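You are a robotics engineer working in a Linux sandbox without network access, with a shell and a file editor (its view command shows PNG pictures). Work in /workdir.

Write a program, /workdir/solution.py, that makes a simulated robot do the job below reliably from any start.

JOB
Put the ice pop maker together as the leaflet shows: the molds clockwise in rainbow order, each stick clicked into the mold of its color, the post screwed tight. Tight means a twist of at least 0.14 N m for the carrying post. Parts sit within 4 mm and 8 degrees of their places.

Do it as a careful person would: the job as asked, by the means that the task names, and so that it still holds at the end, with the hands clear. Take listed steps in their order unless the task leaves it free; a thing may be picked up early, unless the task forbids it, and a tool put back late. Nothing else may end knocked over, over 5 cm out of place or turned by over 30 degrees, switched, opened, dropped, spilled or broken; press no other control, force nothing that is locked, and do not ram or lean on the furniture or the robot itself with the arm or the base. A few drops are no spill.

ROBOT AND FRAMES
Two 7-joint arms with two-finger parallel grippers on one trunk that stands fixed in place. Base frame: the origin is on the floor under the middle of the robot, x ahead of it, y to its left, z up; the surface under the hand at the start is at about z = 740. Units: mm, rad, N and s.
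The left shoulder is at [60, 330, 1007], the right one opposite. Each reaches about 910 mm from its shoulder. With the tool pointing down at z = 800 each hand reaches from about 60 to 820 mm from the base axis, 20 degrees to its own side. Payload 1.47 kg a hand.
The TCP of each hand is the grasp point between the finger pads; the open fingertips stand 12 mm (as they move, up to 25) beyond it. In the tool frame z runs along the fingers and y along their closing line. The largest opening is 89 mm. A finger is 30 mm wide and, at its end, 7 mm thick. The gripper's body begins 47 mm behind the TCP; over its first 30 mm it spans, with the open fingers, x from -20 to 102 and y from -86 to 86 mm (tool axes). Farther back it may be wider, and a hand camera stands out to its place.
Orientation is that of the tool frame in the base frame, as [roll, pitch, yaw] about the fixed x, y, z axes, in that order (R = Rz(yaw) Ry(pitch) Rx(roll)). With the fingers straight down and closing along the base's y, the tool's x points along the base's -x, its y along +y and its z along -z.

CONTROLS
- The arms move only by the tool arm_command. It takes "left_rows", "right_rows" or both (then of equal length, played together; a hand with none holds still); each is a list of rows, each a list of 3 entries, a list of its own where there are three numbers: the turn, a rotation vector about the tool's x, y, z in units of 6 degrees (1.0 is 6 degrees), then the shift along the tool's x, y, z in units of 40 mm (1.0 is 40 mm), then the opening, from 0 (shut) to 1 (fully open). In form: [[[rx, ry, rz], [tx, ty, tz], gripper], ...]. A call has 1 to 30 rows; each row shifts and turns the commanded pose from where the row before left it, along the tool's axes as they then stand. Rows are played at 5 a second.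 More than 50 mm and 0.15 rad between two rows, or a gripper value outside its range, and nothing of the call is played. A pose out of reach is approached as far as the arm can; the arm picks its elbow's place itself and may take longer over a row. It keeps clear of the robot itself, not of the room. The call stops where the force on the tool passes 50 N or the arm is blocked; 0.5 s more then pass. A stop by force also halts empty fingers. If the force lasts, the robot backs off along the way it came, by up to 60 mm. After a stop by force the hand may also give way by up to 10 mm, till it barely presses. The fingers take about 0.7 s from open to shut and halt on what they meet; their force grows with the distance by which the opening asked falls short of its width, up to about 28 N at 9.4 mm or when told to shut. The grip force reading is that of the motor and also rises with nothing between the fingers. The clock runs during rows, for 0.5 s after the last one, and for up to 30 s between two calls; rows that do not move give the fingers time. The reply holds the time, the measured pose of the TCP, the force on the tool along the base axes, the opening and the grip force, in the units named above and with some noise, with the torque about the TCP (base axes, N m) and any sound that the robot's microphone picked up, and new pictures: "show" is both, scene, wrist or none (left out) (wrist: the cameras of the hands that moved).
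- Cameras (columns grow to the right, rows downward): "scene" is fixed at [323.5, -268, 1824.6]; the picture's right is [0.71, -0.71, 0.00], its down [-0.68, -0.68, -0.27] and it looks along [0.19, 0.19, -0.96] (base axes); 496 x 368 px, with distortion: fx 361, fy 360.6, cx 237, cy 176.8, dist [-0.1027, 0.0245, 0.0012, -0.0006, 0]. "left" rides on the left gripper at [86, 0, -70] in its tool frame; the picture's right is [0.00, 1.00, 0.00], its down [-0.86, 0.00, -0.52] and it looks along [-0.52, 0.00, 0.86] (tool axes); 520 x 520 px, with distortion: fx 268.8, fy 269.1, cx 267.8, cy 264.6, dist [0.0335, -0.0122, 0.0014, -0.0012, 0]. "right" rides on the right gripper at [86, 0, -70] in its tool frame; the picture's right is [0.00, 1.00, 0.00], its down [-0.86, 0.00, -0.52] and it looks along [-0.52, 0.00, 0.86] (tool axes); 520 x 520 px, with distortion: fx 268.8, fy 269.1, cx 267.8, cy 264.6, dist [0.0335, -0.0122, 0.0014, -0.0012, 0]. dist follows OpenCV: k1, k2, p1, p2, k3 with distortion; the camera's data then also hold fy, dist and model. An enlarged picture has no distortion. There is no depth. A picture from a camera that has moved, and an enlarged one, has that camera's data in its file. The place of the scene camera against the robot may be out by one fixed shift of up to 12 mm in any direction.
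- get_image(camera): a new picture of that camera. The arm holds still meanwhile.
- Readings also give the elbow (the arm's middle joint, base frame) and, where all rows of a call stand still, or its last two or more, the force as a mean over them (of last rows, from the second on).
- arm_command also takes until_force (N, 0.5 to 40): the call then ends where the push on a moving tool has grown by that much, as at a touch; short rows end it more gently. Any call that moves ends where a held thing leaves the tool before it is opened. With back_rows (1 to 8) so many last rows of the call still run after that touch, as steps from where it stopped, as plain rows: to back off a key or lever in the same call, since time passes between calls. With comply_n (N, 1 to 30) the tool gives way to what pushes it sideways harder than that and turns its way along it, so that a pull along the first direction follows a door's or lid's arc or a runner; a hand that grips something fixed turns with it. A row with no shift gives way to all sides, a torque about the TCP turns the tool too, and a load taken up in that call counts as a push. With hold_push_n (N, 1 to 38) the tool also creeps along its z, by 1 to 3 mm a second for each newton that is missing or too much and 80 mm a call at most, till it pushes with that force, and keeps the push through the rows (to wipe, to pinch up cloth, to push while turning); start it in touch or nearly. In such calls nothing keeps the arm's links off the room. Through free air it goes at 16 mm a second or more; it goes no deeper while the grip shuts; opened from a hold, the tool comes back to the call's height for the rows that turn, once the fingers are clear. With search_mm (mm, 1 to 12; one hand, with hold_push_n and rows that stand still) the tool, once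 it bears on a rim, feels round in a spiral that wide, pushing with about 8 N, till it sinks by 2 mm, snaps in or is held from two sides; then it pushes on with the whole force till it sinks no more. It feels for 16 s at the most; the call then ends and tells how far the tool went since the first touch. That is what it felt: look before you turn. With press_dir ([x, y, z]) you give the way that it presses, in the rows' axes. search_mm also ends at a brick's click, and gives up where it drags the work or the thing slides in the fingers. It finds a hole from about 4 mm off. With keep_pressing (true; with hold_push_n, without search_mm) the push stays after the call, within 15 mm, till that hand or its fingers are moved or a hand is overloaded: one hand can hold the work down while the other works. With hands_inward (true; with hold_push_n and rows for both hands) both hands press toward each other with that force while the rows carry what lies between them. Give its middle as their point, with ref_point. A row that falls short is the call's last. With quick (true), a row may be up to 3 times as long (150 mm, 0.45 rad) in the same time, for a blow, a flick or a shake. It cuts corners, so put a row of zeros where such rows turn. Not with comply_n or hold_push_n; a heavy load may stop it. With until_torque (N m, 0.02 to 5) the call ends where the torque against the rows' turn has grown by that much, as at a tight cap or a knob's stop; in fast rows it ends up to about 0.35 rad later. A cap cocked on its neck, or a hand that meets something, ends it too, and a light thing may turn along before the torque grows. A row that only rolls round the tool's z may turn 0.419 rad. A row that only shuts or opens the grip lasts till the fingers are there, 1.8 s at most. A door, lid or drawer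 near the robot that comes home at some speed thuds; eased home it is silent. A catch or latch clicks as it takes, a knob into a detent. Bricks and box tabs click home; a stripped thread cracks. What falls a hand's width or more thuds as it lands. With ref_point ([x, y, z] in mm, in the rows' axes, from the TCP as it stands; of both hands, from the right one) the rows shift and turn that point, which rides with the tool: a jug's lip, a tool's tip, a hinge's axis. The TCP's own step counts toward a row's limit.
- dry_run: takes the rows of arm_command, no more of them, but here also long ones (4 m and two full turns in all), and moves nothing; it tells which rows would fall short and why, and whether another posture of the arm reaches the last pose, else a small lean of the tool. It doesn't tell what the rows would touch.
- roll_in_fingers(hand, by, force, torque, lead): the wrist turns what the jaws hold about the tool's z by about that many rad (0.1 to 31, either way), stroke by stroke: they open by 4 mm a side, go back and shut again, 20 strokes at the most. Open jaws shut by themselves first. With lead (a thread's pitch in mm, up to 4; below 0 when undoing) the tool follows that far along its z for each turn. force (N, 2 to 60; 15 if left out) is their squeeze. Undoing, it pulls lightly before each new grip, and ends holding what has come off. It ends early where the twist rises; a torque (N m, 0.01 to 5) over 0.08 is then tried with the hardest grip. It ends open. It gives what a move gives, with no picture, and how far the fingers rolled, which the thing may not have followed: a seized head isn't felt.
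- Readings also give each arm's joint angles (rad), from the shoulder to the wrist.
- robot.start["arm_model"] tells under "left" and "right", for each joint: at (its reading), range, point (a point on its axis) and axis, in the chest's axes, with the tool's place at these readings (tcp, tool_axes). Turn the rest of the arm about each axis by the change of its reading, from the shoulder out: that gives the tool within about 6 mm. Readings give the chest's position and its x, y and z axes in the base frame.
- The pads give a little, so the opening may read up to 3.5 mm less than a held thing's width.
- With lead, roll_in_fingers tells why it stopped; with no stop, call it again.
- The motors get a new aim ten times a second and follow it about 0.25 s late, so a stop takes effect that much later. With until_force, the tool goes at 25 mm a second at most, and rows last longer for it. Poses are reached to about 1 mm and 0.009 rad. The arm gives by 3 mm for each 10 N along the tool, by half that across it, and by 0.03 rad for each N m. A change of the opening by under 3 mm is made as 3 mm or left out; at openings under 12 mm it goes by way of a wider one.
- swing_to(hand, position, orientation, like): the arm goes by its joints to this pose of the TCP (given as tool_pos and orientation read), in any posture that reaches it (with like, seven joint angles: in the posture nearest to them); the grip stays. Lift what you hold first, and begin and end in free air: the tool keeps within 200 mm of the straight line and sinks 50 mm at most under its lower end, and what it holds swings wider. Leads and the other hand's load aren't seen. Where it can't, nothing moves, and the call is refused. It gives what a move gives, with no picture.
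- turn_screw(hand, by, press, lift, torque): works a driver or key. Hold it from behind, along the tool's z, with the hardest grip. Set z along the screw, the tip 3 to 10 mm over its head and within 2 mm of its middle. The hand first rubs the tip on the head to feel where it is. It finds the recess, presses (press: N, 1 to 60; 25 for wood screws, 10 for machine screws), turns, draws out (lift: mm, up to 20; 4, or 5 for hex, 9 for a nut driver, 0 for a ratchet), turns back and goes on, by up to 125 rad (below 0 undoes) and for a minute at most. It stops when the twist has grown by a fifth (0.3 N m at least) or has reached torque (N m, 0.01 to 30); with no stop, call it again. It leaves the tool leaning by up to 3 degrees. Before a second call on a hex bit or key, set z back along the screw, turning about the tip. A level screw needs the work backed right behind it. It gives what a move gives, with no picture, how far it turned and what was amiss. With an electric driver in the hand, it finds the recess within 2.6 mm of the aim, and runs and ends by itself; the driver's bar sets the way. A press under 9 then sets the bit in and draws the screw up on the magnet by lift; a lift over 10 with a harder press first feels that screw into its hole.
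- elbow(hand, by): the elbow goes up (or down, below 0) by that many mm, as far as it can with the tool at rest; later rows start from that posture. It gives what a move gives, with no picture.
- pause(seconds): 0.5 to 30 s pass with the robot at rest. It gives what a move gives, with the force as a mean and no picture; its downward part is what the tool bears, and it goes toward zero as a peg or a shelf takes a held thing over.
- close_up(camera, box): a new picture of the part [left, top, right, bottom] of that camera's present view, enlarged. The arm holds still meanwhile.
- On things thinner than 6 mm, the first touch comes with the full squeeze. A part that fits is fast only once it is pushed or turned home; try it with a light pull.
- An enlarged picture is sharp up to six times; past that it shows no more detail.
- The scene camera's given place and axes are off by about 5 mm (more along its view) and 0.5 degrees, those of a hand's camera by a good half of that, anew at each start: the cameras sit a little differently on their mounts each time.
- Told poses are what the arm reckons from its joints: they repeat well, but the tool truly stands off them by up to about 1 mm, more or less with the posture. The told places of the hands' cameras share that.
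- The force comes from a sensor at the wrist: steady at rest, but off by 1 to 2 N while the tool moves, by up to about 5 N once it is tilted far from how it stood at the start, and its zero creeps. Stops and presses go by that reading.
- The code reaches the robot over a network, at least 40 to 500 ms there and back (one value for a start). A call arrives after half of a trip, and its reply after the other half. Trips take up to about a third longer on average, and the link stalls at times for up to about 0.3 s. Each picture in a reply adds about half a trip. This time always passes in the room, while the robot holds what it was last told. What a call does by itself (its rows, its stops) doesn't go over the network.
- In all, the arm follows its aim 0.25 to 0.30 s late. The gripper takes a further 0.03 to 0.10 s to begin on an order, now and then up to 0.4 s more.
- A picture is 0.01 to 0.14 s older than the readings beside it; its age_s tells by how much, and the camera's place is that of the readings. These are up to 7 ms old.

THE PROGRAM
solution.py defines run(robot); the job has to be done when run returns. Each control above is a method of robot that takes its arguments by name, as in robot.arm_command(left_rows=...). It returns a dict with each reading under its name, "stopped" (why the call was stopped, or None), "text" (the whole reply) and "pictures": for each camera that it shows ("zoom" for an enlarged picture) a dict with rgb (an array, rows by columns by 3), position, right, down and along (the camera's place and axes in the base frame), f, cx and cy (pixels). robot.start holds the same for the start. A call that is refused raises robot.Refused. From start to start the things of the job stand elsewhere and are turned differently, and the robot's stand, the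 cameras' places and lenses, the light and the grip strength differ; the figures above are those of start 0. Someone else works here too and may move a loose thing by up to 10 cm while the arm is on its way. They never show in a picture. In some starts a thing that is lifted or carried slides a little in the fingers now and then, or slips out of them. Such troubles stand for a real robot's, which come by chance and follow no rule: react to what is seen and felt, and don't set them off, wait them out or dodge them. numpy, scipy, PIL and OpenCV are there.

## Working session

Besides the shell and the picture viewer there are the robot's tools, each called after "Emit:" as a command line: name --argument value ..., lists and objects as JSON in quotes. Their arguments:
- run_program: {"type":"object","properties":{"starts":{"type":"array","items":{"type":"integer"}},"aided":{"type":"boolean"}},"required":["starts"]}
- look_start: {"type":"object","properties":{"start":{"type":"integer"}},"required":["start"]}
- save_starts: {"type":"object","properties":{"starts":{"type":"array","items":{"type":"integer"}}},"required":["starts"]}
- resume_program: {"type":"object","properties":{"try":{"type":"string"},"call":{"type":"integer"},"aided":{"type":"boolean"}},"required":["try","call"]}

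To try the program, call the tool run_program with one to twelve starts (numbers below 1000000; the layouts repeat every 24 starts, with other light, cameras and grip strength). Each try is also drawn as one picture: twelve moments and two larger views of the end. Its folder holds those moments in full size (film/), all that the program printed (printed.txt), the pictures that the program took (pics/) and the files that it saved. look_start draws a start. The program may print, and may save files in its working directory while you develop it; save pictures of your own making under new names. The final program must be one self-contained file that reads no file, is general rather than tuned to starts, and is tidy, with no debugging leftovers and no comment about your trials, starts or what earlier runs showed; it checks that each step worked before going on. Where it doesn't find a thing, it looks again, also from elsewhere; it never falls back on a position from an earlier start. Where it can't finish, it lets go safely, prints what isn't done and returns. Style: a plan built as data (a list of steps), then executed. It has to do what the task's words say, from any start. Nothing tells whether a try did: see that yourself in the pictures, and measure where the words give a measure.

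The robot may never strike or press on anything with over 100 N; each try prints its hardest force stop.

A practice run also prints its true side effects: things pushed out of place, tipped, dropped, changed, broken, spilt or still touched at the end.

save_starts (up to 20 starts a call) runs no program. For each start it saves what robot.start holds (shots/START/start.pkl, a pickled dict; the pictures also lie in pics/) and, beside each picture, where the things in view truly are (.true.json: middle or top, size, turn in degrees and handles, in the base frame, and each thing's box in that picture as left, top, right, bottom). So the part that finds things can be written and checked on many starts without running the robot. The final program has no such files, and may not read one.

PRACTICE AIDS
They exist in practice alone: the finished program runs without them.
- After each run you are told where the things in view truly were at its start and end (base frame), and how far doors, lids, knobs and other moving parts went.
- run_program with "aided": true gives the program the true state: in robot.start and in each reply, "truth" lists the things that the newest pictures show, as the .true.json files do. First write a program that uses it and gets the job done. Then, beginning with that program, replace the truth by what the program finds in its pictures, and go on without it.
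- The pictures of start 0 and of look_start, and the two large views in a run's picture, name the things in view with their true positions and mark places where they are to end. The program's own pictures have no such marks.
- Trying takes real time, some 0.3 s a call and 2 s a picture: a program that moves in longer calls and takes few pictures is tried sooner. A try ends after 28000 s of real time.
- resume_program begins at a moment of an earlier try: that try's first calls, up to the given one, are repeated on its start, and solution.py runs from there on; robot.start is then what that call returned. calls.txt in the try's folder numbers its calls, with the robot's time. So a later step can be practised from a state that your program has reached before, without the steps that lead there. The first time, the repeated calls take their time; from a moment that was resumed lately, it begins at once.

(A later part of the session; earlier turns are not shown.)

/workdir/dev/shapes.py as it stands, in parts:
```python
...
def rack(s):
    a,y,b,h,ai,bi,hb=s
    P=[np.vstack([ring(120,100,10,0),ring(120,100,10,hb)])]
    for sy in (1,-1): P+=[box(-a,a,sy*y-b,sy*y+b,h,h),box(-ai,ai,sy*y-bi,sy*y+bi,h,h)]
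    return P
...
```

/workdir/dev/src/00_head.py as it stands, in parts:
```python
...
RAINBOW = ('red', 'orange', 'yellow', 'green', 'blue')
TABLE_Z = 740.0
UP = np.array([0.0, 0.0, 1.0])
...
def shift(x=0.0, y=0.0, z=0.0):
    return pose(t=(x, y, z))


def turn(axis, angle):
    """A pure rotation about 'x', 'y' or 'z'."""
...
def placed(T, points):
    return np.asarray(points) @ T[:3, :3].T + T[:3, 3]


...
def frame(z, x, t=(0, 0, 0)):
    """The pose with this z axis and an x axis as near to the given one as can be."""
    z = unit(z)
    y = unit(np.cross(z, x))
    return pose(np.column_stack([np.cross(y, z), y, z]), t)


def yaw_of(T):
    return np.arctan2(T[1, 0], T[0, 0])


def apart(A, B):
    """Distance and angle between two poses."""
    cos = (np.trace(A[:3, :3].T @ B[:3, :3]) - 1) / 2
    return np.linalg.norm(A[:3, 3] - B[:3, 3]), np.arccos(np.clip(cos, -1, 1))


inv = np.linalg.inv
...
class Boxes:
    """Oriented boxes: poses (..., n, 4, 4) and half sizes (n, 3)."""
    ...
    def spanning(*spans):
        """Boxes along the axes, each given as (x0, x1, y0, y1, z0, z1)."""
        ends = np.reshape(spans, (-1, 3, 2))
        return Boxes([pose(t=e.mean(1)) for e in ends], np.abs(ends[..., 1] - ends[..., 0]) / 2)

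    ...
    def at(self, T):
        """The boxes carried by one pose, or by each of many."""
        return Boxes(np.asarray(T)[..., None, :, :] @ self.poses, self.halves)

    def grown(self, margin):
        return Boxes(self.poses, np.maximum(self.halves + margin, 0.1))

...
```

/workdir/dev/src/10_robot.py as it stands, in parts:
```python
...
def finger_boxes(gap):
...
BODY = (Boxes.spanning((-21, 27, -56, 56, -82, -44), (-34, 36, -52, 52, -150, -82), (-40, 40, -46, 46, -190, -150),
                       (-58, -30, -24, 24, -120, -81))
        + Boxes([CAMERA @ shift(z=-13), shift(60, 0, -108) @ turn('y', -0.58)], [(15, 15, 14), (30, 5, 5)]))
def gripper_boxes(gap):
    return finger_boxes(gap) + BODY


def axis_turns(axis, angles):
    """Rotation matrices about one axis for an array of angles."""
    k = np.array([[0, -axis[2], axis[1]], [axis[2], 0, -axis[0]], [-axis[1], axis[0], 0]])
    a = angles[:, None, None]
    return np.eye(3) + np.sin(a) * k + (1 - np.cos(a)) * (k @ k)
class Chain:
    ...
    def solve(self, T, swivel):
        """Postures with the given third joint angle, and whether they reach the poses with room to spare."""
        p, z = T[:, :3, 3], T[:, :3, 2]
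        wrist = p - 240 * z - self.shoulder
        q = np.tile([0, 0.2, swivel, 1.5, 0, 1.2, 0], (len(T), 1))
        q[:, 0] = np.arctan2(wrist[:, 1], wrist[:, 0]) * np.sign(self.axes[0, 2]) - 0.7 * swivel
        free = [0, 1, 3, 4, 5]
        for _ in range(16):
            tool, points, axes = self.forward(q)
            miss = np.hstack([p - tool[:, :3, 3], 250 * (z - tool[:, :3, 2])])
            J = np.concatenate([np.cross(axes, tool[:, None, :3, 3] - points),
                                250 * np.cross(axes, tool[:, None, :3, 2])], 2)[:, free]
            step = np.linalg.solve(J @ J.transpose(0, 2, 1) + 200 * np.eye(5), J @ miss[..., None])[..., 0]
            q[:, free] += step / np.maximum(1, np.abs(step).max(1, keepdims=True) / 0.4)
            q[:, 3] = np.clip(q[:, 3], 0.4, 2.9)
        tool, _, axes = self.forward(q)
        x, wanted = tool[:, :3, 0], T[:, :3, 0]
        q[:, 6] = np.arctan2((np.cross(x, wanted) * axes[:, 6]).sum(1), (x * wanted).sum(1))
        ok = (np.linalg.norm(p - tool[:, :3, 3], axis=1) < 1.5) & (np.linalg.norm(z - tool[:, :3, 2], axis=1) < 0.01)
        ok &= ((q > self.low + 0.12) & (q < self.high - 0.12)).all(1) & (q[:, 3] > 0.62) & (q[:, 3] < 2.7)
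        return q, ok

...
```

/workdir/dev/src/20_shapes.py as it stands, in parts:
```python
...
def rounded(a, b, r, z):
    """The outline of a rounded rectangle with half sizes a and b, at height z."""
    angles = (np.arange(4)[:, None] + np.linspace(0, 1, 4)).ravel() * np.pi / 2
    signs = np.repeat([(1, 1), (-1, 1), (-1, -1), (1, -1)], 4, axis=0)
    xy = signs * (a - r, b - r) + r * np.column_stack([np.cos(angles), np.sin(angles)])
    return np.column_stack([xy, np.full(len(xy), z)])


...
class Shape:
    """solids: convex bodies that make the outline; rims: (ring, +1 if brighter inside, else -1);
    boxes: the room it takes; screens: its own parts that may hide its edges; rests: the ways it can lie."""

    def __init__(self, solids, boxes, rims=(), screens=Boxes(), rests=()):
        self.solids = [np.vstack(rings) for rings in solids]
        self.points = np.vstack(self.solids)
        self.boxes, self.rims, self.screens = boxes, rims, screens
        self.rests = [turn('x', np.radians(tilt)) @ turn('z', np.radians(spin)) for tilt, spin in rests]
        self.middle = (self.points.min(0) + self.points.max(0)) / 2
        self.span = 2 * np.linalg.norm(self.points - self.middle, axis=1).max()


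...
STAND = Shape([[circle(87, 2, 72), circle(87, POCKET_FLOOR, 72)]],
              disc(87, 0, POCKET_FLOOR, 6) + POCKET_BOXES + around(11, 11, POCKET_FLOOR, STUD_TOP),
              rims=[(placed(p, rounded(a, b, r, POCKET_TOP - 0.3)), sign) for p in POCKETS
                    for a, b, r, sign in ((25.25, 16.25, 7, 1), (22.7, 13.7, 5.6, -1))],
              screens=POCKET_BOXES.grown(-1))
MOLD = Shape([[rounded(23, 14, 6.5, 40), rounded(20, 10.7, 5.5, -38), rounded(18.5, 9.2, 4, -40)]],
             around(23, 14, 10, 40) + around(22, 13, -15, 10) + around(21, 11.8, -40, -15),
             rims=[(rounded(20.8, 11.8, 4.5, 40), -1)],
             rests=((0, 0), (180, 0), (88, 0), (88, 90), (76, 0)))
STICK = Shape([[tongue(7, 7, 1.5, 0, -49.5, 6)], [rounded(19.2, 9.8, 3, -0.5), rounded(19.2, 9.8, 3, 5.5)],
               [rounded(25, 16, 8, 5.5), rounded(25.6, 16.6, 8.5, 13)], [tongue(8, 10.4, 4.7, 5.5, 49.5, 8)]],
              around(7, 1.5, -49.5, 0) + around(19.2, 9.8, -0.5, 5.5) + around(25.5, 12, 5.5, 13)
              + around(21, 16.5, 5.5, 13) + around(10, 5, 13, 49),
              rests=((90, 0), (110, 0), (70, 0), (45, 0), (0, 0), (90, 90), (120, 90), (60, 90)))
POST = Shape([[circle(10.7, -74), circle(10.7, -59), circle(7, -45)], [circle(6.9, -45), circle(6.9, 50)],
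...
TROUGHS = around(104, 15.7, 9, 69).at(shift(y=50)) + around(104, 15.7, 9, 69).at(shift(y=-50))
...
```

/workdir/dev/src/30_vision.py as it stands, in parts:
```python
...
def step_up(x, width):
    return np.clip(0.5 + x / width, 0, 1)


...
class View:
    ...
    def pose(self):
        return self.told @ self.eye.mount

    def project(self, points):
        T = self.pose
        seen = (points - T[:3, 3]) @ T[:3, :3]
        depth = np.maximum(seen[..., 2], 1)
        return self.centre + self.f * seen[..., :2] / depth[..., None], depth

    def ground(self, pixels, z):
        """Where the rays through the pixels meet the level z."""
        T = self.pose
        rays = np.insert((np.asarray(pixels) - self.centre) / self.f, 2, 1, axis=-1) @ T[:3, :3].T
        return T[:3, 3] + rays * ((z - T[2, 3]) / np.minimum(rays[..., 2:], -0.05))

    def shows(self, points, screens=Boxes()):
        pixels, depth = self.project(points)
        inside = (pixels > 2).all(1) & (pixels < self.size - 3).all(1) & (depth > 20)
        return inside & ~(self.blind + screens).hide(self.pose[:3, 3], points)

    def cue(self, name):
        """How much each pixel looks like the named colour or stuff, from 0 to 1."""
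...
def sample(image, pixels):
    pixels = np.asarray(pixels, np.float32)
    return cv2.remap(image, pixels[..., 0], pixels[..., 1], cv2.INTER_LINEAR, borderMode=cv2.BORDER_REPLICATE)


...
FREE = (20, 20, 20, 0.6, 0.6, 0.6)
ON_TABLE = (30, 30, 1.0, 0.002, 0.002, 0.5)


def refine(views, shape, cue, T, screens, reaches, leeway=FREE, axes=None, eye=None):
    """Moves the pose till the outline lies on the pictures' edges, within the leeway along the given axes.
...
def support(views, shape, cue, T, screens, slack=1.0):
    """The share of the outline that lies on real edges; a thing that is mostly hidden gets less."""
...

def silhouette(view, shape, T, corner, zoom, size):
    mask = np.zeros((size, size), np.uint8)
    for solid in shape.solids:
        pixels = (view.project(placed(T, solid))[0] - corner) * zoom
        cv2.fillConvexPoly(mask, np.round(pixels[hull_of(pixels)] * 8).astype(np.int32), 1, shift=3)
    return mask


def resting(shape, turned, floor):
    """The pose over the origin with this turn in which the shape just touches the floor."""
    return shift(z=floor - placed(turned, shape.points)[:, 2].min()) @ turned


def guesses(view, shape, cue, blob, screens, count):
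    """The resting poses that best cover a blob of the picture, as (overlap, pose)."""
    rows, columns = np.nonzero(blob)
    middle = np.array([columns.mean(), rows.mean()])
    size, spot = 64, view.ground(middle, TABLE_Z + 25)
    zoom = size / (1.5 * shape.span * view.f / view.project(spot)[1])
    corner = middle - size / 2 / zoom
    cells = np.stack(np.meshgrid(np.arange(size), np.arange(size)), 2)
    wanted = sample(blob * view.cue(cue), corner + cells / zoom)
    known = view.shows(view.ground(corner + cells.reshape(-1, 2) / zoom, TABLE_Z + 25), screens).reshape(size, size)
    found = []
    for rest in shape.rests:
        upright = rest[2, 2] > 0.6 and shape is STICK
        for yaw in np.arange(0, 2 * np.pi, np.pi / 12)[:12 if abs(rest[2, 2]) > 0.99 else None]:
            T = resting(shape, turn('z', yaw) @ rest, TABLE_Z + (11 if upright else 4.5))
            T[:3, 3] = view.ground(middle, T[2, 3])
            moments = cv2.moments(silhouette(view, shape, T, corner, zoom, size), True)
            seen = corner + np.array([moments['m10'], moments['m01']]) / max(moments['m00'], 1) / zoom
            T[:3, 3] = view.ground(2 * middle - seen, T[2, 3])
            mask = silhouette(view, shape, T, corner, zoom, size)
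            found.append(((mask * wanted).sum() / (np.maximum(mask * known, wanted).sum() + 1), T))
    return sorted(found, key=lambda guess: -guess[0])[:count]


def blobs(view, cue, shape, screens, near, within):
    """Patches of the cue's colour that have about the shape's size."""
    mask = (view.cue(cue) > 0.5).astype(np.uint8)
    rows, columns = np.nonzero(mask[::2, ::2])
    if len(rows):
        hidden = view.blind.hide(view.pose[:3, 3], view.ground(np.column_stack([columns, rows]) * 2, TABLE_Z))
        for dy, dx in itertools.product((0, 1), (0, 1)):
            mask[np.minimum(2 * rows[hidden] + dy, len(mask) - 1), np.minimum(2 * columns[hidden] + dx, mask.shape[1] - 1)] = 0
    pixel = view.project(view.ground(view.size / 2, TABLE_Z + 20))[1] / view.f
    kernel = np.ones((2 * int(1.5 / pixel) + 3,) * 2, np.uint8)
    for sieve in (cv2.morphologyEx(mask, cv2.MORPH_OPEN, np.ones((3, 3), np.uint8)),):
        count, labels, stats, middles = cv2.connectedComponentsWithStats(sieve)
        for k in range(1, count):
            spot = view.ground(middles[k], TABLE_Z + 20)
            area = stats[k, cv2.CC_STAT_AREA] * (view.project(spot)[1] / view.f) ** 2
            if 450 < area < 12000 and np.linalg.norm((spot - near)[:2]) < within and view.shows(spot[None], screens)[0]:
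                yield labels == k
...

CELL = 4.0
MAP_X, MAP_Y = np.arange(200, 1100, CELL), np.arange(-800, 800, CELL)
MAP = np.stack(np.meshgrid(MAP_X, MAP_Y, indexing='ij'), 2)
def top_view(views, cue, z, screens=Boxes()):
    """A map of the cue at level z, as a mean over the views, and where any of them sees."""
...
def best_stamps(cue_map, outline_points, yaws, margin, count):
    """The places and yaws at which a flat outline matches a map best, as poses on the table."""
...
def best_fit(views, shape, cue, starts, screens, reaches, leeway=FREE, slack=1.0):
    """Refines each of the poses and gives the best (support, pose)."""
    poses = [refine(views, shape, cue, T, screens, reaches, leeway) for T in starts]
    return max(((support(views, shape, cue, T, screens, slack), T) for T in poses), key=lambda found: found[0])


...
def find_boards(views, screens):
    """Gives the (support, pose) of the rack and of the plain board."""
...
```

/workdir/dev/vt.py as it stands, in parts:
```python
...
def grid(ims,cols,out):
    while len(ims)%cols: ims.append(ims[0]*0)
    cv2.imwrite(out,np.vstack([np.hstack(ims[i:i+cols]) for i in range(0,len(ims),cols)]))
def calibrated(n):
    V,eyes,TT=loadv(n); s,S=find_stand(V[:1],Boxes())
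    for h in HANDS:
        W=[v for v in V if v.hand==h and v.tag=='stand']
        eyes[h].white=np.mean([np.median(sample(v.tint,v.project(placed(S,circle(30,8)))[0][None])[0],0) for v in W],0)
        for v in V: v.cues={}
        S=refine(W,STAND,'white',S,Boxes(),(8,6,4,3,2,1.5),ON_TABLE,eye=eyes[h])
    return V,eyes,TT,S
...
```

View /workdir/v/a.png

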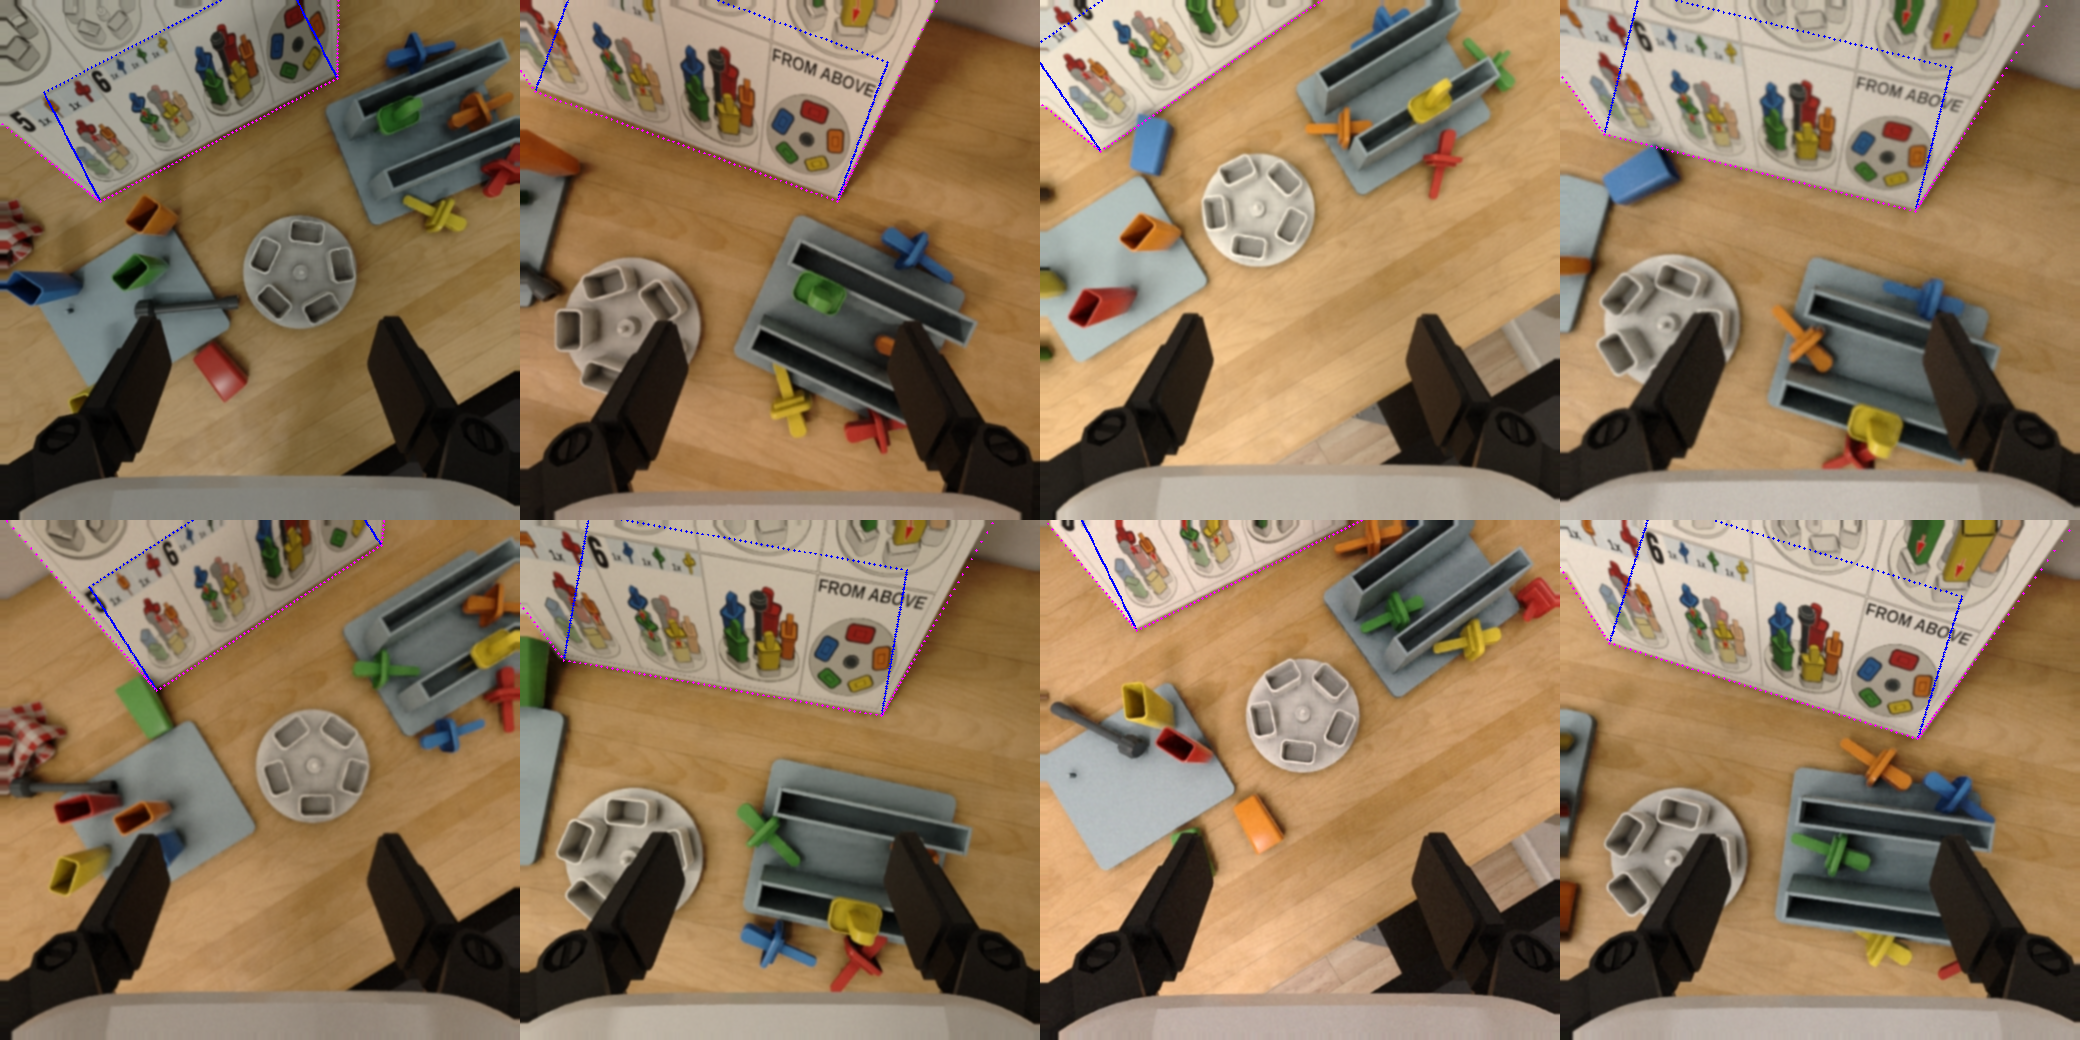

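```bash
cd /workdir && python3 - <<'EOF'
import re
p='dev/src/10_robot.py'; s=open(p).read()
s=s.replace("""& (q[:, 3] > 0.62) & (q[:, 3] < 2.7)
        return q, ok""","""& (q[:, 3] > 0.62) & (q[:, 3] < 2.7)
        return q, ok & (np.abs(q[:, 4]) < 1.7) & (q[:, 5] > 0.3)""")
s=s.replace("""    return finger_boxes(gap) + BODY
""","""    return finger_boxes(gap) + BODY


def own_screens(gap):
    \"\"\"The parts of a gripper that are in its own camera's way.\"\"\"
    return (finger_boxes(gap) + Boxes(BODY.poses[:2], BODY.halves[:2])).grown(1.5)
""")
open(p,'w').write(s)
p='dev/src/20_shapes.py'; s=open(p).read()
s+='''LEAFLET = Shape([[np.array([(x, y, z) for x, z in ((0, 1), (1, 0), (142, 265), (143, 264)) for y in (-210, 210)])]],
                Boxes([turn('y', 0.492) @ shift(40, 0, 150)], [(40, 210, 150)]) + Boxes.spanning((0, 195, -210, 210, 0, 4)))
'''
s=s.replace("rests=((0, 0), (180, 0), (88, 0), (88, 90), (76, 0)))","rests=((0, 0), (180, 0), (87.6, 0), (87.8, 90)))")
open(p,'w').write(s)
p='dev/src/30_vision.py'; s=open(p).read()
a=s.index("def guesses("); b=s.index("CELL = 4.0")
s=s[:a]+'''def guesses(view, shape, cue, blob, screens, count):
    """The resting poses that best cover a blob of the picture, as (overlap, pose)."""
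    rows, columns = np.nonzero(blob)
    middle, size = np.array([columns.mean(), rows.mean()]), 64
    zoom = size / (1.5 * shape.span * view.f / view.project(view.ground(middle, TABLE_Z + 30))[1])
    corner = middle - size / 2 / zoom
    cells = corner + np.stack(np.meshgrid(np.arange(size), np.arange(size)), 2) / zoom
    wanted, found = sample(blob * view.cue(cue), cells), []
    for rest, sunk in [(rest, 0) for rest in shape.rests] + [(np.eye(4), shape.sinks)] * (shape.sinks > 0):
        height = resting(shape, rest, TABLE_Z + 6)[2, 3]
        level = max(height, TABLE_Z + 72 * (sunk > 0))
        known = view.shows(view.ground(cells.reshape(-1, 2), level), screens).reshape(size, size)
        for yaw in np.arange(0, 2 * np.pi, np.pi / 12)[:12 if abs(rest[2, 2]) > 0.99 else None]:
            T = shift(*view.ground(middle, height + 7 * (sunk > 0))) @ turn('z', yaw) @ rest
            moments = cv2.moments(silhouette(view, shape.solids[sunk:], T, corner, zoom, size), True)
            seen = corner + np.array([moments['m10'], moments['m01']]) / max(moments['m00'], 1) / zoom
            T[:3, 3] = view.ground(2 * middle - seen, T[2, 3])
            mask = silhouette(view, shape.solids[sunk:], T, corner, zoom, size)
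            found.append(((mask * wanted).sum() / (np.maximum(mask * known, wanted).sum() + 1), T))
    return sorted(found, key=lambda guess: -guess[0])[:count]


def blobs(view, cue, screens, near, within):
    """Patches of the cue's colour that have about the size of a part."""
    mask = cv2.morphologyEx((view.cue(cue) > 0.5).astype(np.uint8), cv2.MORPH_OPEN, np.ones((3, 3), np.uint8))
    rows, columns = np.nonzero(mask)
    mask[rows, columns] = view.shows(view.ground(np.column_stack([columns, rows]), TABLE_Z + 12), screens)
    count, labels, stats, middles = cv2.connectedComponentsWithStats(mask)
    for k in range(1, count):
        spot = view.ground(middles[k], TABLE_Z + 25)
        area = stats[k, cv2.CC_STAT_AREA] * (view.project(spot)[1] / view.f) ** 2
        if 400 < area < 14000 and np.linalg.norm((spot - near)[:2]) < within:
            yield labels == k


def laid_flat(shape, T):
    """The nearest pose in which the shape rests on a level surface, if one is near."""
    ups = np.array([(rest @ turn('z', spin))[2, :3] for rest in shape.rests for spin in (0, np.pi)]) @ T[:3, :3].T
    up = ups[ups[:, 2].argmax()]
    return [pose(Rot.from_rotvec(np.cross(up, UP)).as_matrix() @ T[:3, :3], T[:3, 3])] if up[2] > 0.96 else []


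def settle(views, shape, cue, starts, screens, reaches):
    """Fits a loose part; a pose that rests flat counts a little more. Gives the best (support, pose)."""
    found = []
    for T in starts:
        T = refine(views, shape, cue, T, screens, reaches)
        found.append((support(views, shape, cue, T, screens), T))
        for flat in laid_flat(shape, T):
            flat = refine(views, shape, cue, flat, screens, (4, 3, 2, 2), RESTING, pose(t=flat[:3, 3]))
            found.append((support(views, shape, cue, flat, screens) + 0.04, flat))
    found = [(score, T) for score, T in found if -6 < placed(T, shape.points)[:, 2].min() - TABLE_Z < 95]
    return max(found + [(0.0, None)], key=lambda fit: fit[0])


def lookalikes(T):
    """The pose itself, and the poses end for end and on the other side."""
    level = frame(T[:3, 2], UP + (0.01, 0, 0), T[:3, 3])
    return [T, level @ turn('x', np.pi) @ inv(level) @ T, T @ turn('z', np.pi / 2)]


def search(views, shape, cue, screens, backdrop, near, within):
    """Seeks a mold or stick within a distance of a place. Gives the best (support, pose), or (0, None)."""
    seeds = [guess for view in views for blob in blobs(view, cue, backdrop, near, within)
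             for guess in guesses(view, shape, cue, blob, screens, 4)]
    tried, rough = [], []
    for overlap, T in sorted(seeds, key=lambda seed: -seed[0]):
        if overlap > 0.25 and len(tried) < 12 and all(gap > 8 or angle > 0.2 for gap, angle in (apart(T, U) for U in tried)):
            tried.append(T)
            T = refine(views, shape, cue, T, screens, (14, 10, 6, 4), (20, 20, 10, 0.004, 0.004, 0.3), pose(t=T[:3, 3]))
            rough.append((support(views, shape, cue, T, screens, 2.5), T))
    rough = [T for _, T in sorted(rough, key=lambda fit: -fit[0])[:3]]
    return settle(views, shape, cue, rough + lookalikes(rough[0])[1:] if rough else [], screens, (8, 6, 4, 3, 2))


'''+s[b:]
s=s.replace("""def silhouette(view, shape, T, corner, zoom, size):
    mask = np.zeros((size, size), np.uint8)
    for solid in shape.solids:""","""def silhouette(view, solids, T, corner, zoom, size):
    mask = np.zeros((size, size), np.uint8)
    for solid in solids:""")
s=s.replace("ON_TABLE = (30, 30, 1.0, 0.002, 0.002, 0.5)","ON_TABLE = (30, 30, 1.0, 0.002, 0.002, 0.5)\nRESTING = (15, 15, 6, 0.001, 0.001, 0.3)")
s+='''

def find_leaflet(views, screens):
    white, _ = top_view(views, 'white', TABLE_Z, screens)
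    spots = best_stamps(white, rounded(30, 210, 1, 0), np.linspace(-0.3, 0.3, 21), 20, 12)
    return best_fit(views, LEAFLET, 'white', [T @ shift(-30) for T in spots], screens, (30, 20, 12, 6, 3),
                    (60, 60, 1, 0.002, 0.002, 0.3), 2.0)


def find_wall(views):
    """The wall to the right begins where the table's wood ends."""
    wood, _ = top_view(views, 'wood', TABLE_Z)
    cells = MAP[cv2.erode((wood > 0.6).astype(np.uint8), np.ones((5, 5), np.uint8)) > 0]
    cells = cells[cells[:, 0] > 400] - (650, 0)
    end, yaw = max((np.percentile(cells @ (-np.sin(a), np.cos(a)), 0.3), a) for a in np.linspace(-0.15, 0.15, 31))
    return Boxes.spanning((-900, 900, end - 110, end - 10, 0, 2000)).at(shift(650) @ turn('z', yaw))


def find_cloth(views):
    """Strips that cover the checked cloth: where red and white lie finely mixed."""
    mixed = []
    for view in views:
        fine = [cv2.blur(view.cue(cue), (15, 15)) for cue in ('red', 'white')]
        view.cues['cloth'] = step_up(np.minimum(*fine) - 0.1, 0.06)
    mixed, _ = top_view(views, 'cloth', TABLE_Z + 15)
    mixed = cv2.morphologyEx((mixed > 0.3).astype(np.uint8), cv2.MORPH_CLOSE, np.ones((9, 9), np.uint8))
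    return mixed
'''
open(p,'w').write(s)
p='dev/src/20_shapes.py'; s=open(p).read()
s=s.replace('''boxes: the room it takes; screens: its own parts that may hide its edges; rests: the ways it can lie."""

    def __init__(self, solids, boxes, rims=(), screens=Boxes(), rests=()):''','''boxes: the room it takes; screens: its own parts that may hide its edges; rests: the ways it can lie;
    sinks: how many of its solids are hidden when it stands in a slot of the rack."""

    def __init__(self, solids, boxes, rims=(), screens=Boxes(), rests=(), sinks=0):''')
s=s.replace("self.boxes, self.rims, self.screens = boxes, rims, screens","self.boxes, self.rims, self.screens, self.sinks = boxes, rims, screens, sinks")
s=s.replace("(120, 90), (60, 90)))","(120, 90), (60, 90)), sinks=2)")
open(p,'w').write(s)
EOF
cat > dev/t1.py <<'EOF'
exec(open('dev/vt.py').read())
ims=[]
for n in range(2,10):
    t0=time.time(); V,eyes,TT,S=calibrated(n)
    W=[v for v in V if v.tag!='stand']
    (s1,RK),(s2,BD)=find_boards(W,Boxes()); scr=TROUGHS.at(RK)
    s,L=find_leaflet(W,STAND.boxes.grown(6).at(S)); t=TT['ice pop leaflet']
    print('==',n,'leaflet %.2f'%s,(L@shift(96.5))[:2,3]-t['centre'][:2],'%.1f'%(np.degrees(yaw_of(L))-90-t['yaw']),end=' ')
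    wl=find_wall(W); print('wall',wl.poses[0,:2,3]+[0,50],'%.1f'%np.degrees(yaw_of(wl.poses[0])),t['yaw']+90,'t %.1f'%(time.time()-t0))
    back=LEAFLET.boxes.at(L); scr+=back
    ims.append(cv2.cvtColor(np.vstack([find_cloth(W)*255,(top_view(W,'wood',740)[0]*255).astype(np.uint8)]),cv2.COLOR_GRAY2BGR))
    for shape,nm,h in ((MOLD,'mold','left'),(STICK,'stick','right')):
        for c in RAINBOW:
            s,T=search([v for v in W if v.hand==h],shape,c,scr,back,S[:3,3],900); t=TT[c+' '+nm]
            print(' ',c[0]+nm[0],'%.2f'%s,*(() if T is None else ('%.1f'%np.linalg.norm(T[:3,3]-t['centre']),'%.0f'%(np.degrees(np.arccos(T[2,2]))-t['tilt']))),end=';')
    print(' t %.1f'%(time.time()-t0))
grid(ims,4,'v/a.png')
EOF
python3 dev/t1.py
```

```text
== 2 leaflet 0.49 [ 241.1 -341.8] -8.4 wall [ 615.5 -639.8] -2.9 8.0 t 4.9
  rm 0.54 3.1 4;  om 0.65 3.5 0;  ym 0.74 0.9 4;  gm 0.53 2.2 0;  bm 0.61 2.9 -0;  rs 0.70 1.3 3;  os 0.58 1.3 0;  ys 0.76 1.1 0;  gs 0.80 0.7 0;  bs 0.80 0.9 0; t 12.0
== 3 leaflet 0.74 [ 2.2 -0.6] 0.1 wall [ 637.1 -596.7] -1.1 -4.0 t 3.5
  rm 0.73 3.6 -0;  om 0.73 1.2 0;  ym 0.61 2.6 2;  gm 0.64 1.2 0;  bm 0.62 1.9 0;  rs 0.71 2.9 -0;  os 0.47 484.2 31;  ys 0.69 2.2 0;  gs 0.71 1.3 -10;  bs 0.77 2.2 1; t 7.7
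== 4 leaflet 0.39 [231.2 422.1] -4.3 wall [ 650. -694.] 0.0 4.0 t 4.7
  rm 0.61 2.5 0;  om 0.43 6.4 9;  ym 0.63 9.4 171;  gm 0.57 7.3 4;  bm 0.57 5.6 0;  rs 0.76 2.8 2;  os 0.65 1.2 0;  ys 0.70 10.1 0;  gs 0.72 7.7 0;  bs 0.76 1.3 0; t 12.3
== 5 leaflet 0.66 [ 0.2 -0.5] 0.6 wall [ 597.  -536.8] -5.2 3.0 t 4.9
  rm 0.52 1.2 0;  om 0.50 2.5 0;  ym 0.53 5.6 9;  gm 0.58 1.4 -0;  bm 0.61 2.5 5;  rs 0.48 12.8 38;  os 0.64 2.0 0;  ys 0.68 0.9 0;  gs 0.74 1.6 1;  bs 0.78 1.7 -0; t 11.3
== 6 leaflet 0.68 [1.1 1.5] 0.1 wall [ 636.1 -644.7] -1.1 2.0 t 3.8
  rm 0.50 2.1 4;  om 0.49 5.8 10;  ym 0.56 580.4 0;  gm 0.79 1.0 0;  bm 0.50 4.3 0;  rs 0.57 0.8 0;  os 0.66 2.2 0;  ys 0.73 2.5 4;  gs 0.77 1.4 0;  bs 0.69 3.3 3; t 8.1
== 7 leaflet 0.59 [ 0.7 -0.1] -0.6 wall [ 637.1 -592.6] -1.1 -4.0 t 3.7
  rm 0.66 1.6 -1;  om 0.53 4.4 -0;  ym 0.38 685.3 2;  gm 0.58 7.2 -4;  bm 0.53 2.1 0;  rs 0.64 2.3 1;  os 0.61 1.8 0;  ys 0.61 1.6 4;  gs 0.81 2.8 0;  bs 0.70 3.4 2; t 7.7
== 8 leaflet 0.68 [ 0.5 -0.3] -0.1 wall [ 624.3 -592.4] -2.3 -5.0 t 5.3
  rm 0.62 0.6 0;  om 0.75 1.1 -0;  ym 0.68 1.5 0;  gm 0.74 3.0 -0;  bm 0.68 2.5 13;  rs 0.73 2.9 1;  os 0.56 2.9 -1;  ys 0.70 1.1 0;  gs 0.77 1.3 -0;  bs 0.77 2.3 0; t 11.8
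== 9 leaflet 0.44 [220.9 464.7] -4.1 wall [ 627.8 -690.8] -1.7 4.0 t 5.3
  rm 0.71 1.4 -0;  om 0.51 4.0 6;  ym 0.49 3.3 -0;  gm 0.55 3.9 4;  bm 0.69 1.4 -0;  rs 0.74 4.5 0;  os 0.76 1.8 0;  ys 0.75 4.6 0;  gs 0.81 1.2 -0;  bs 0.78 1.7 0; t 13.4
```

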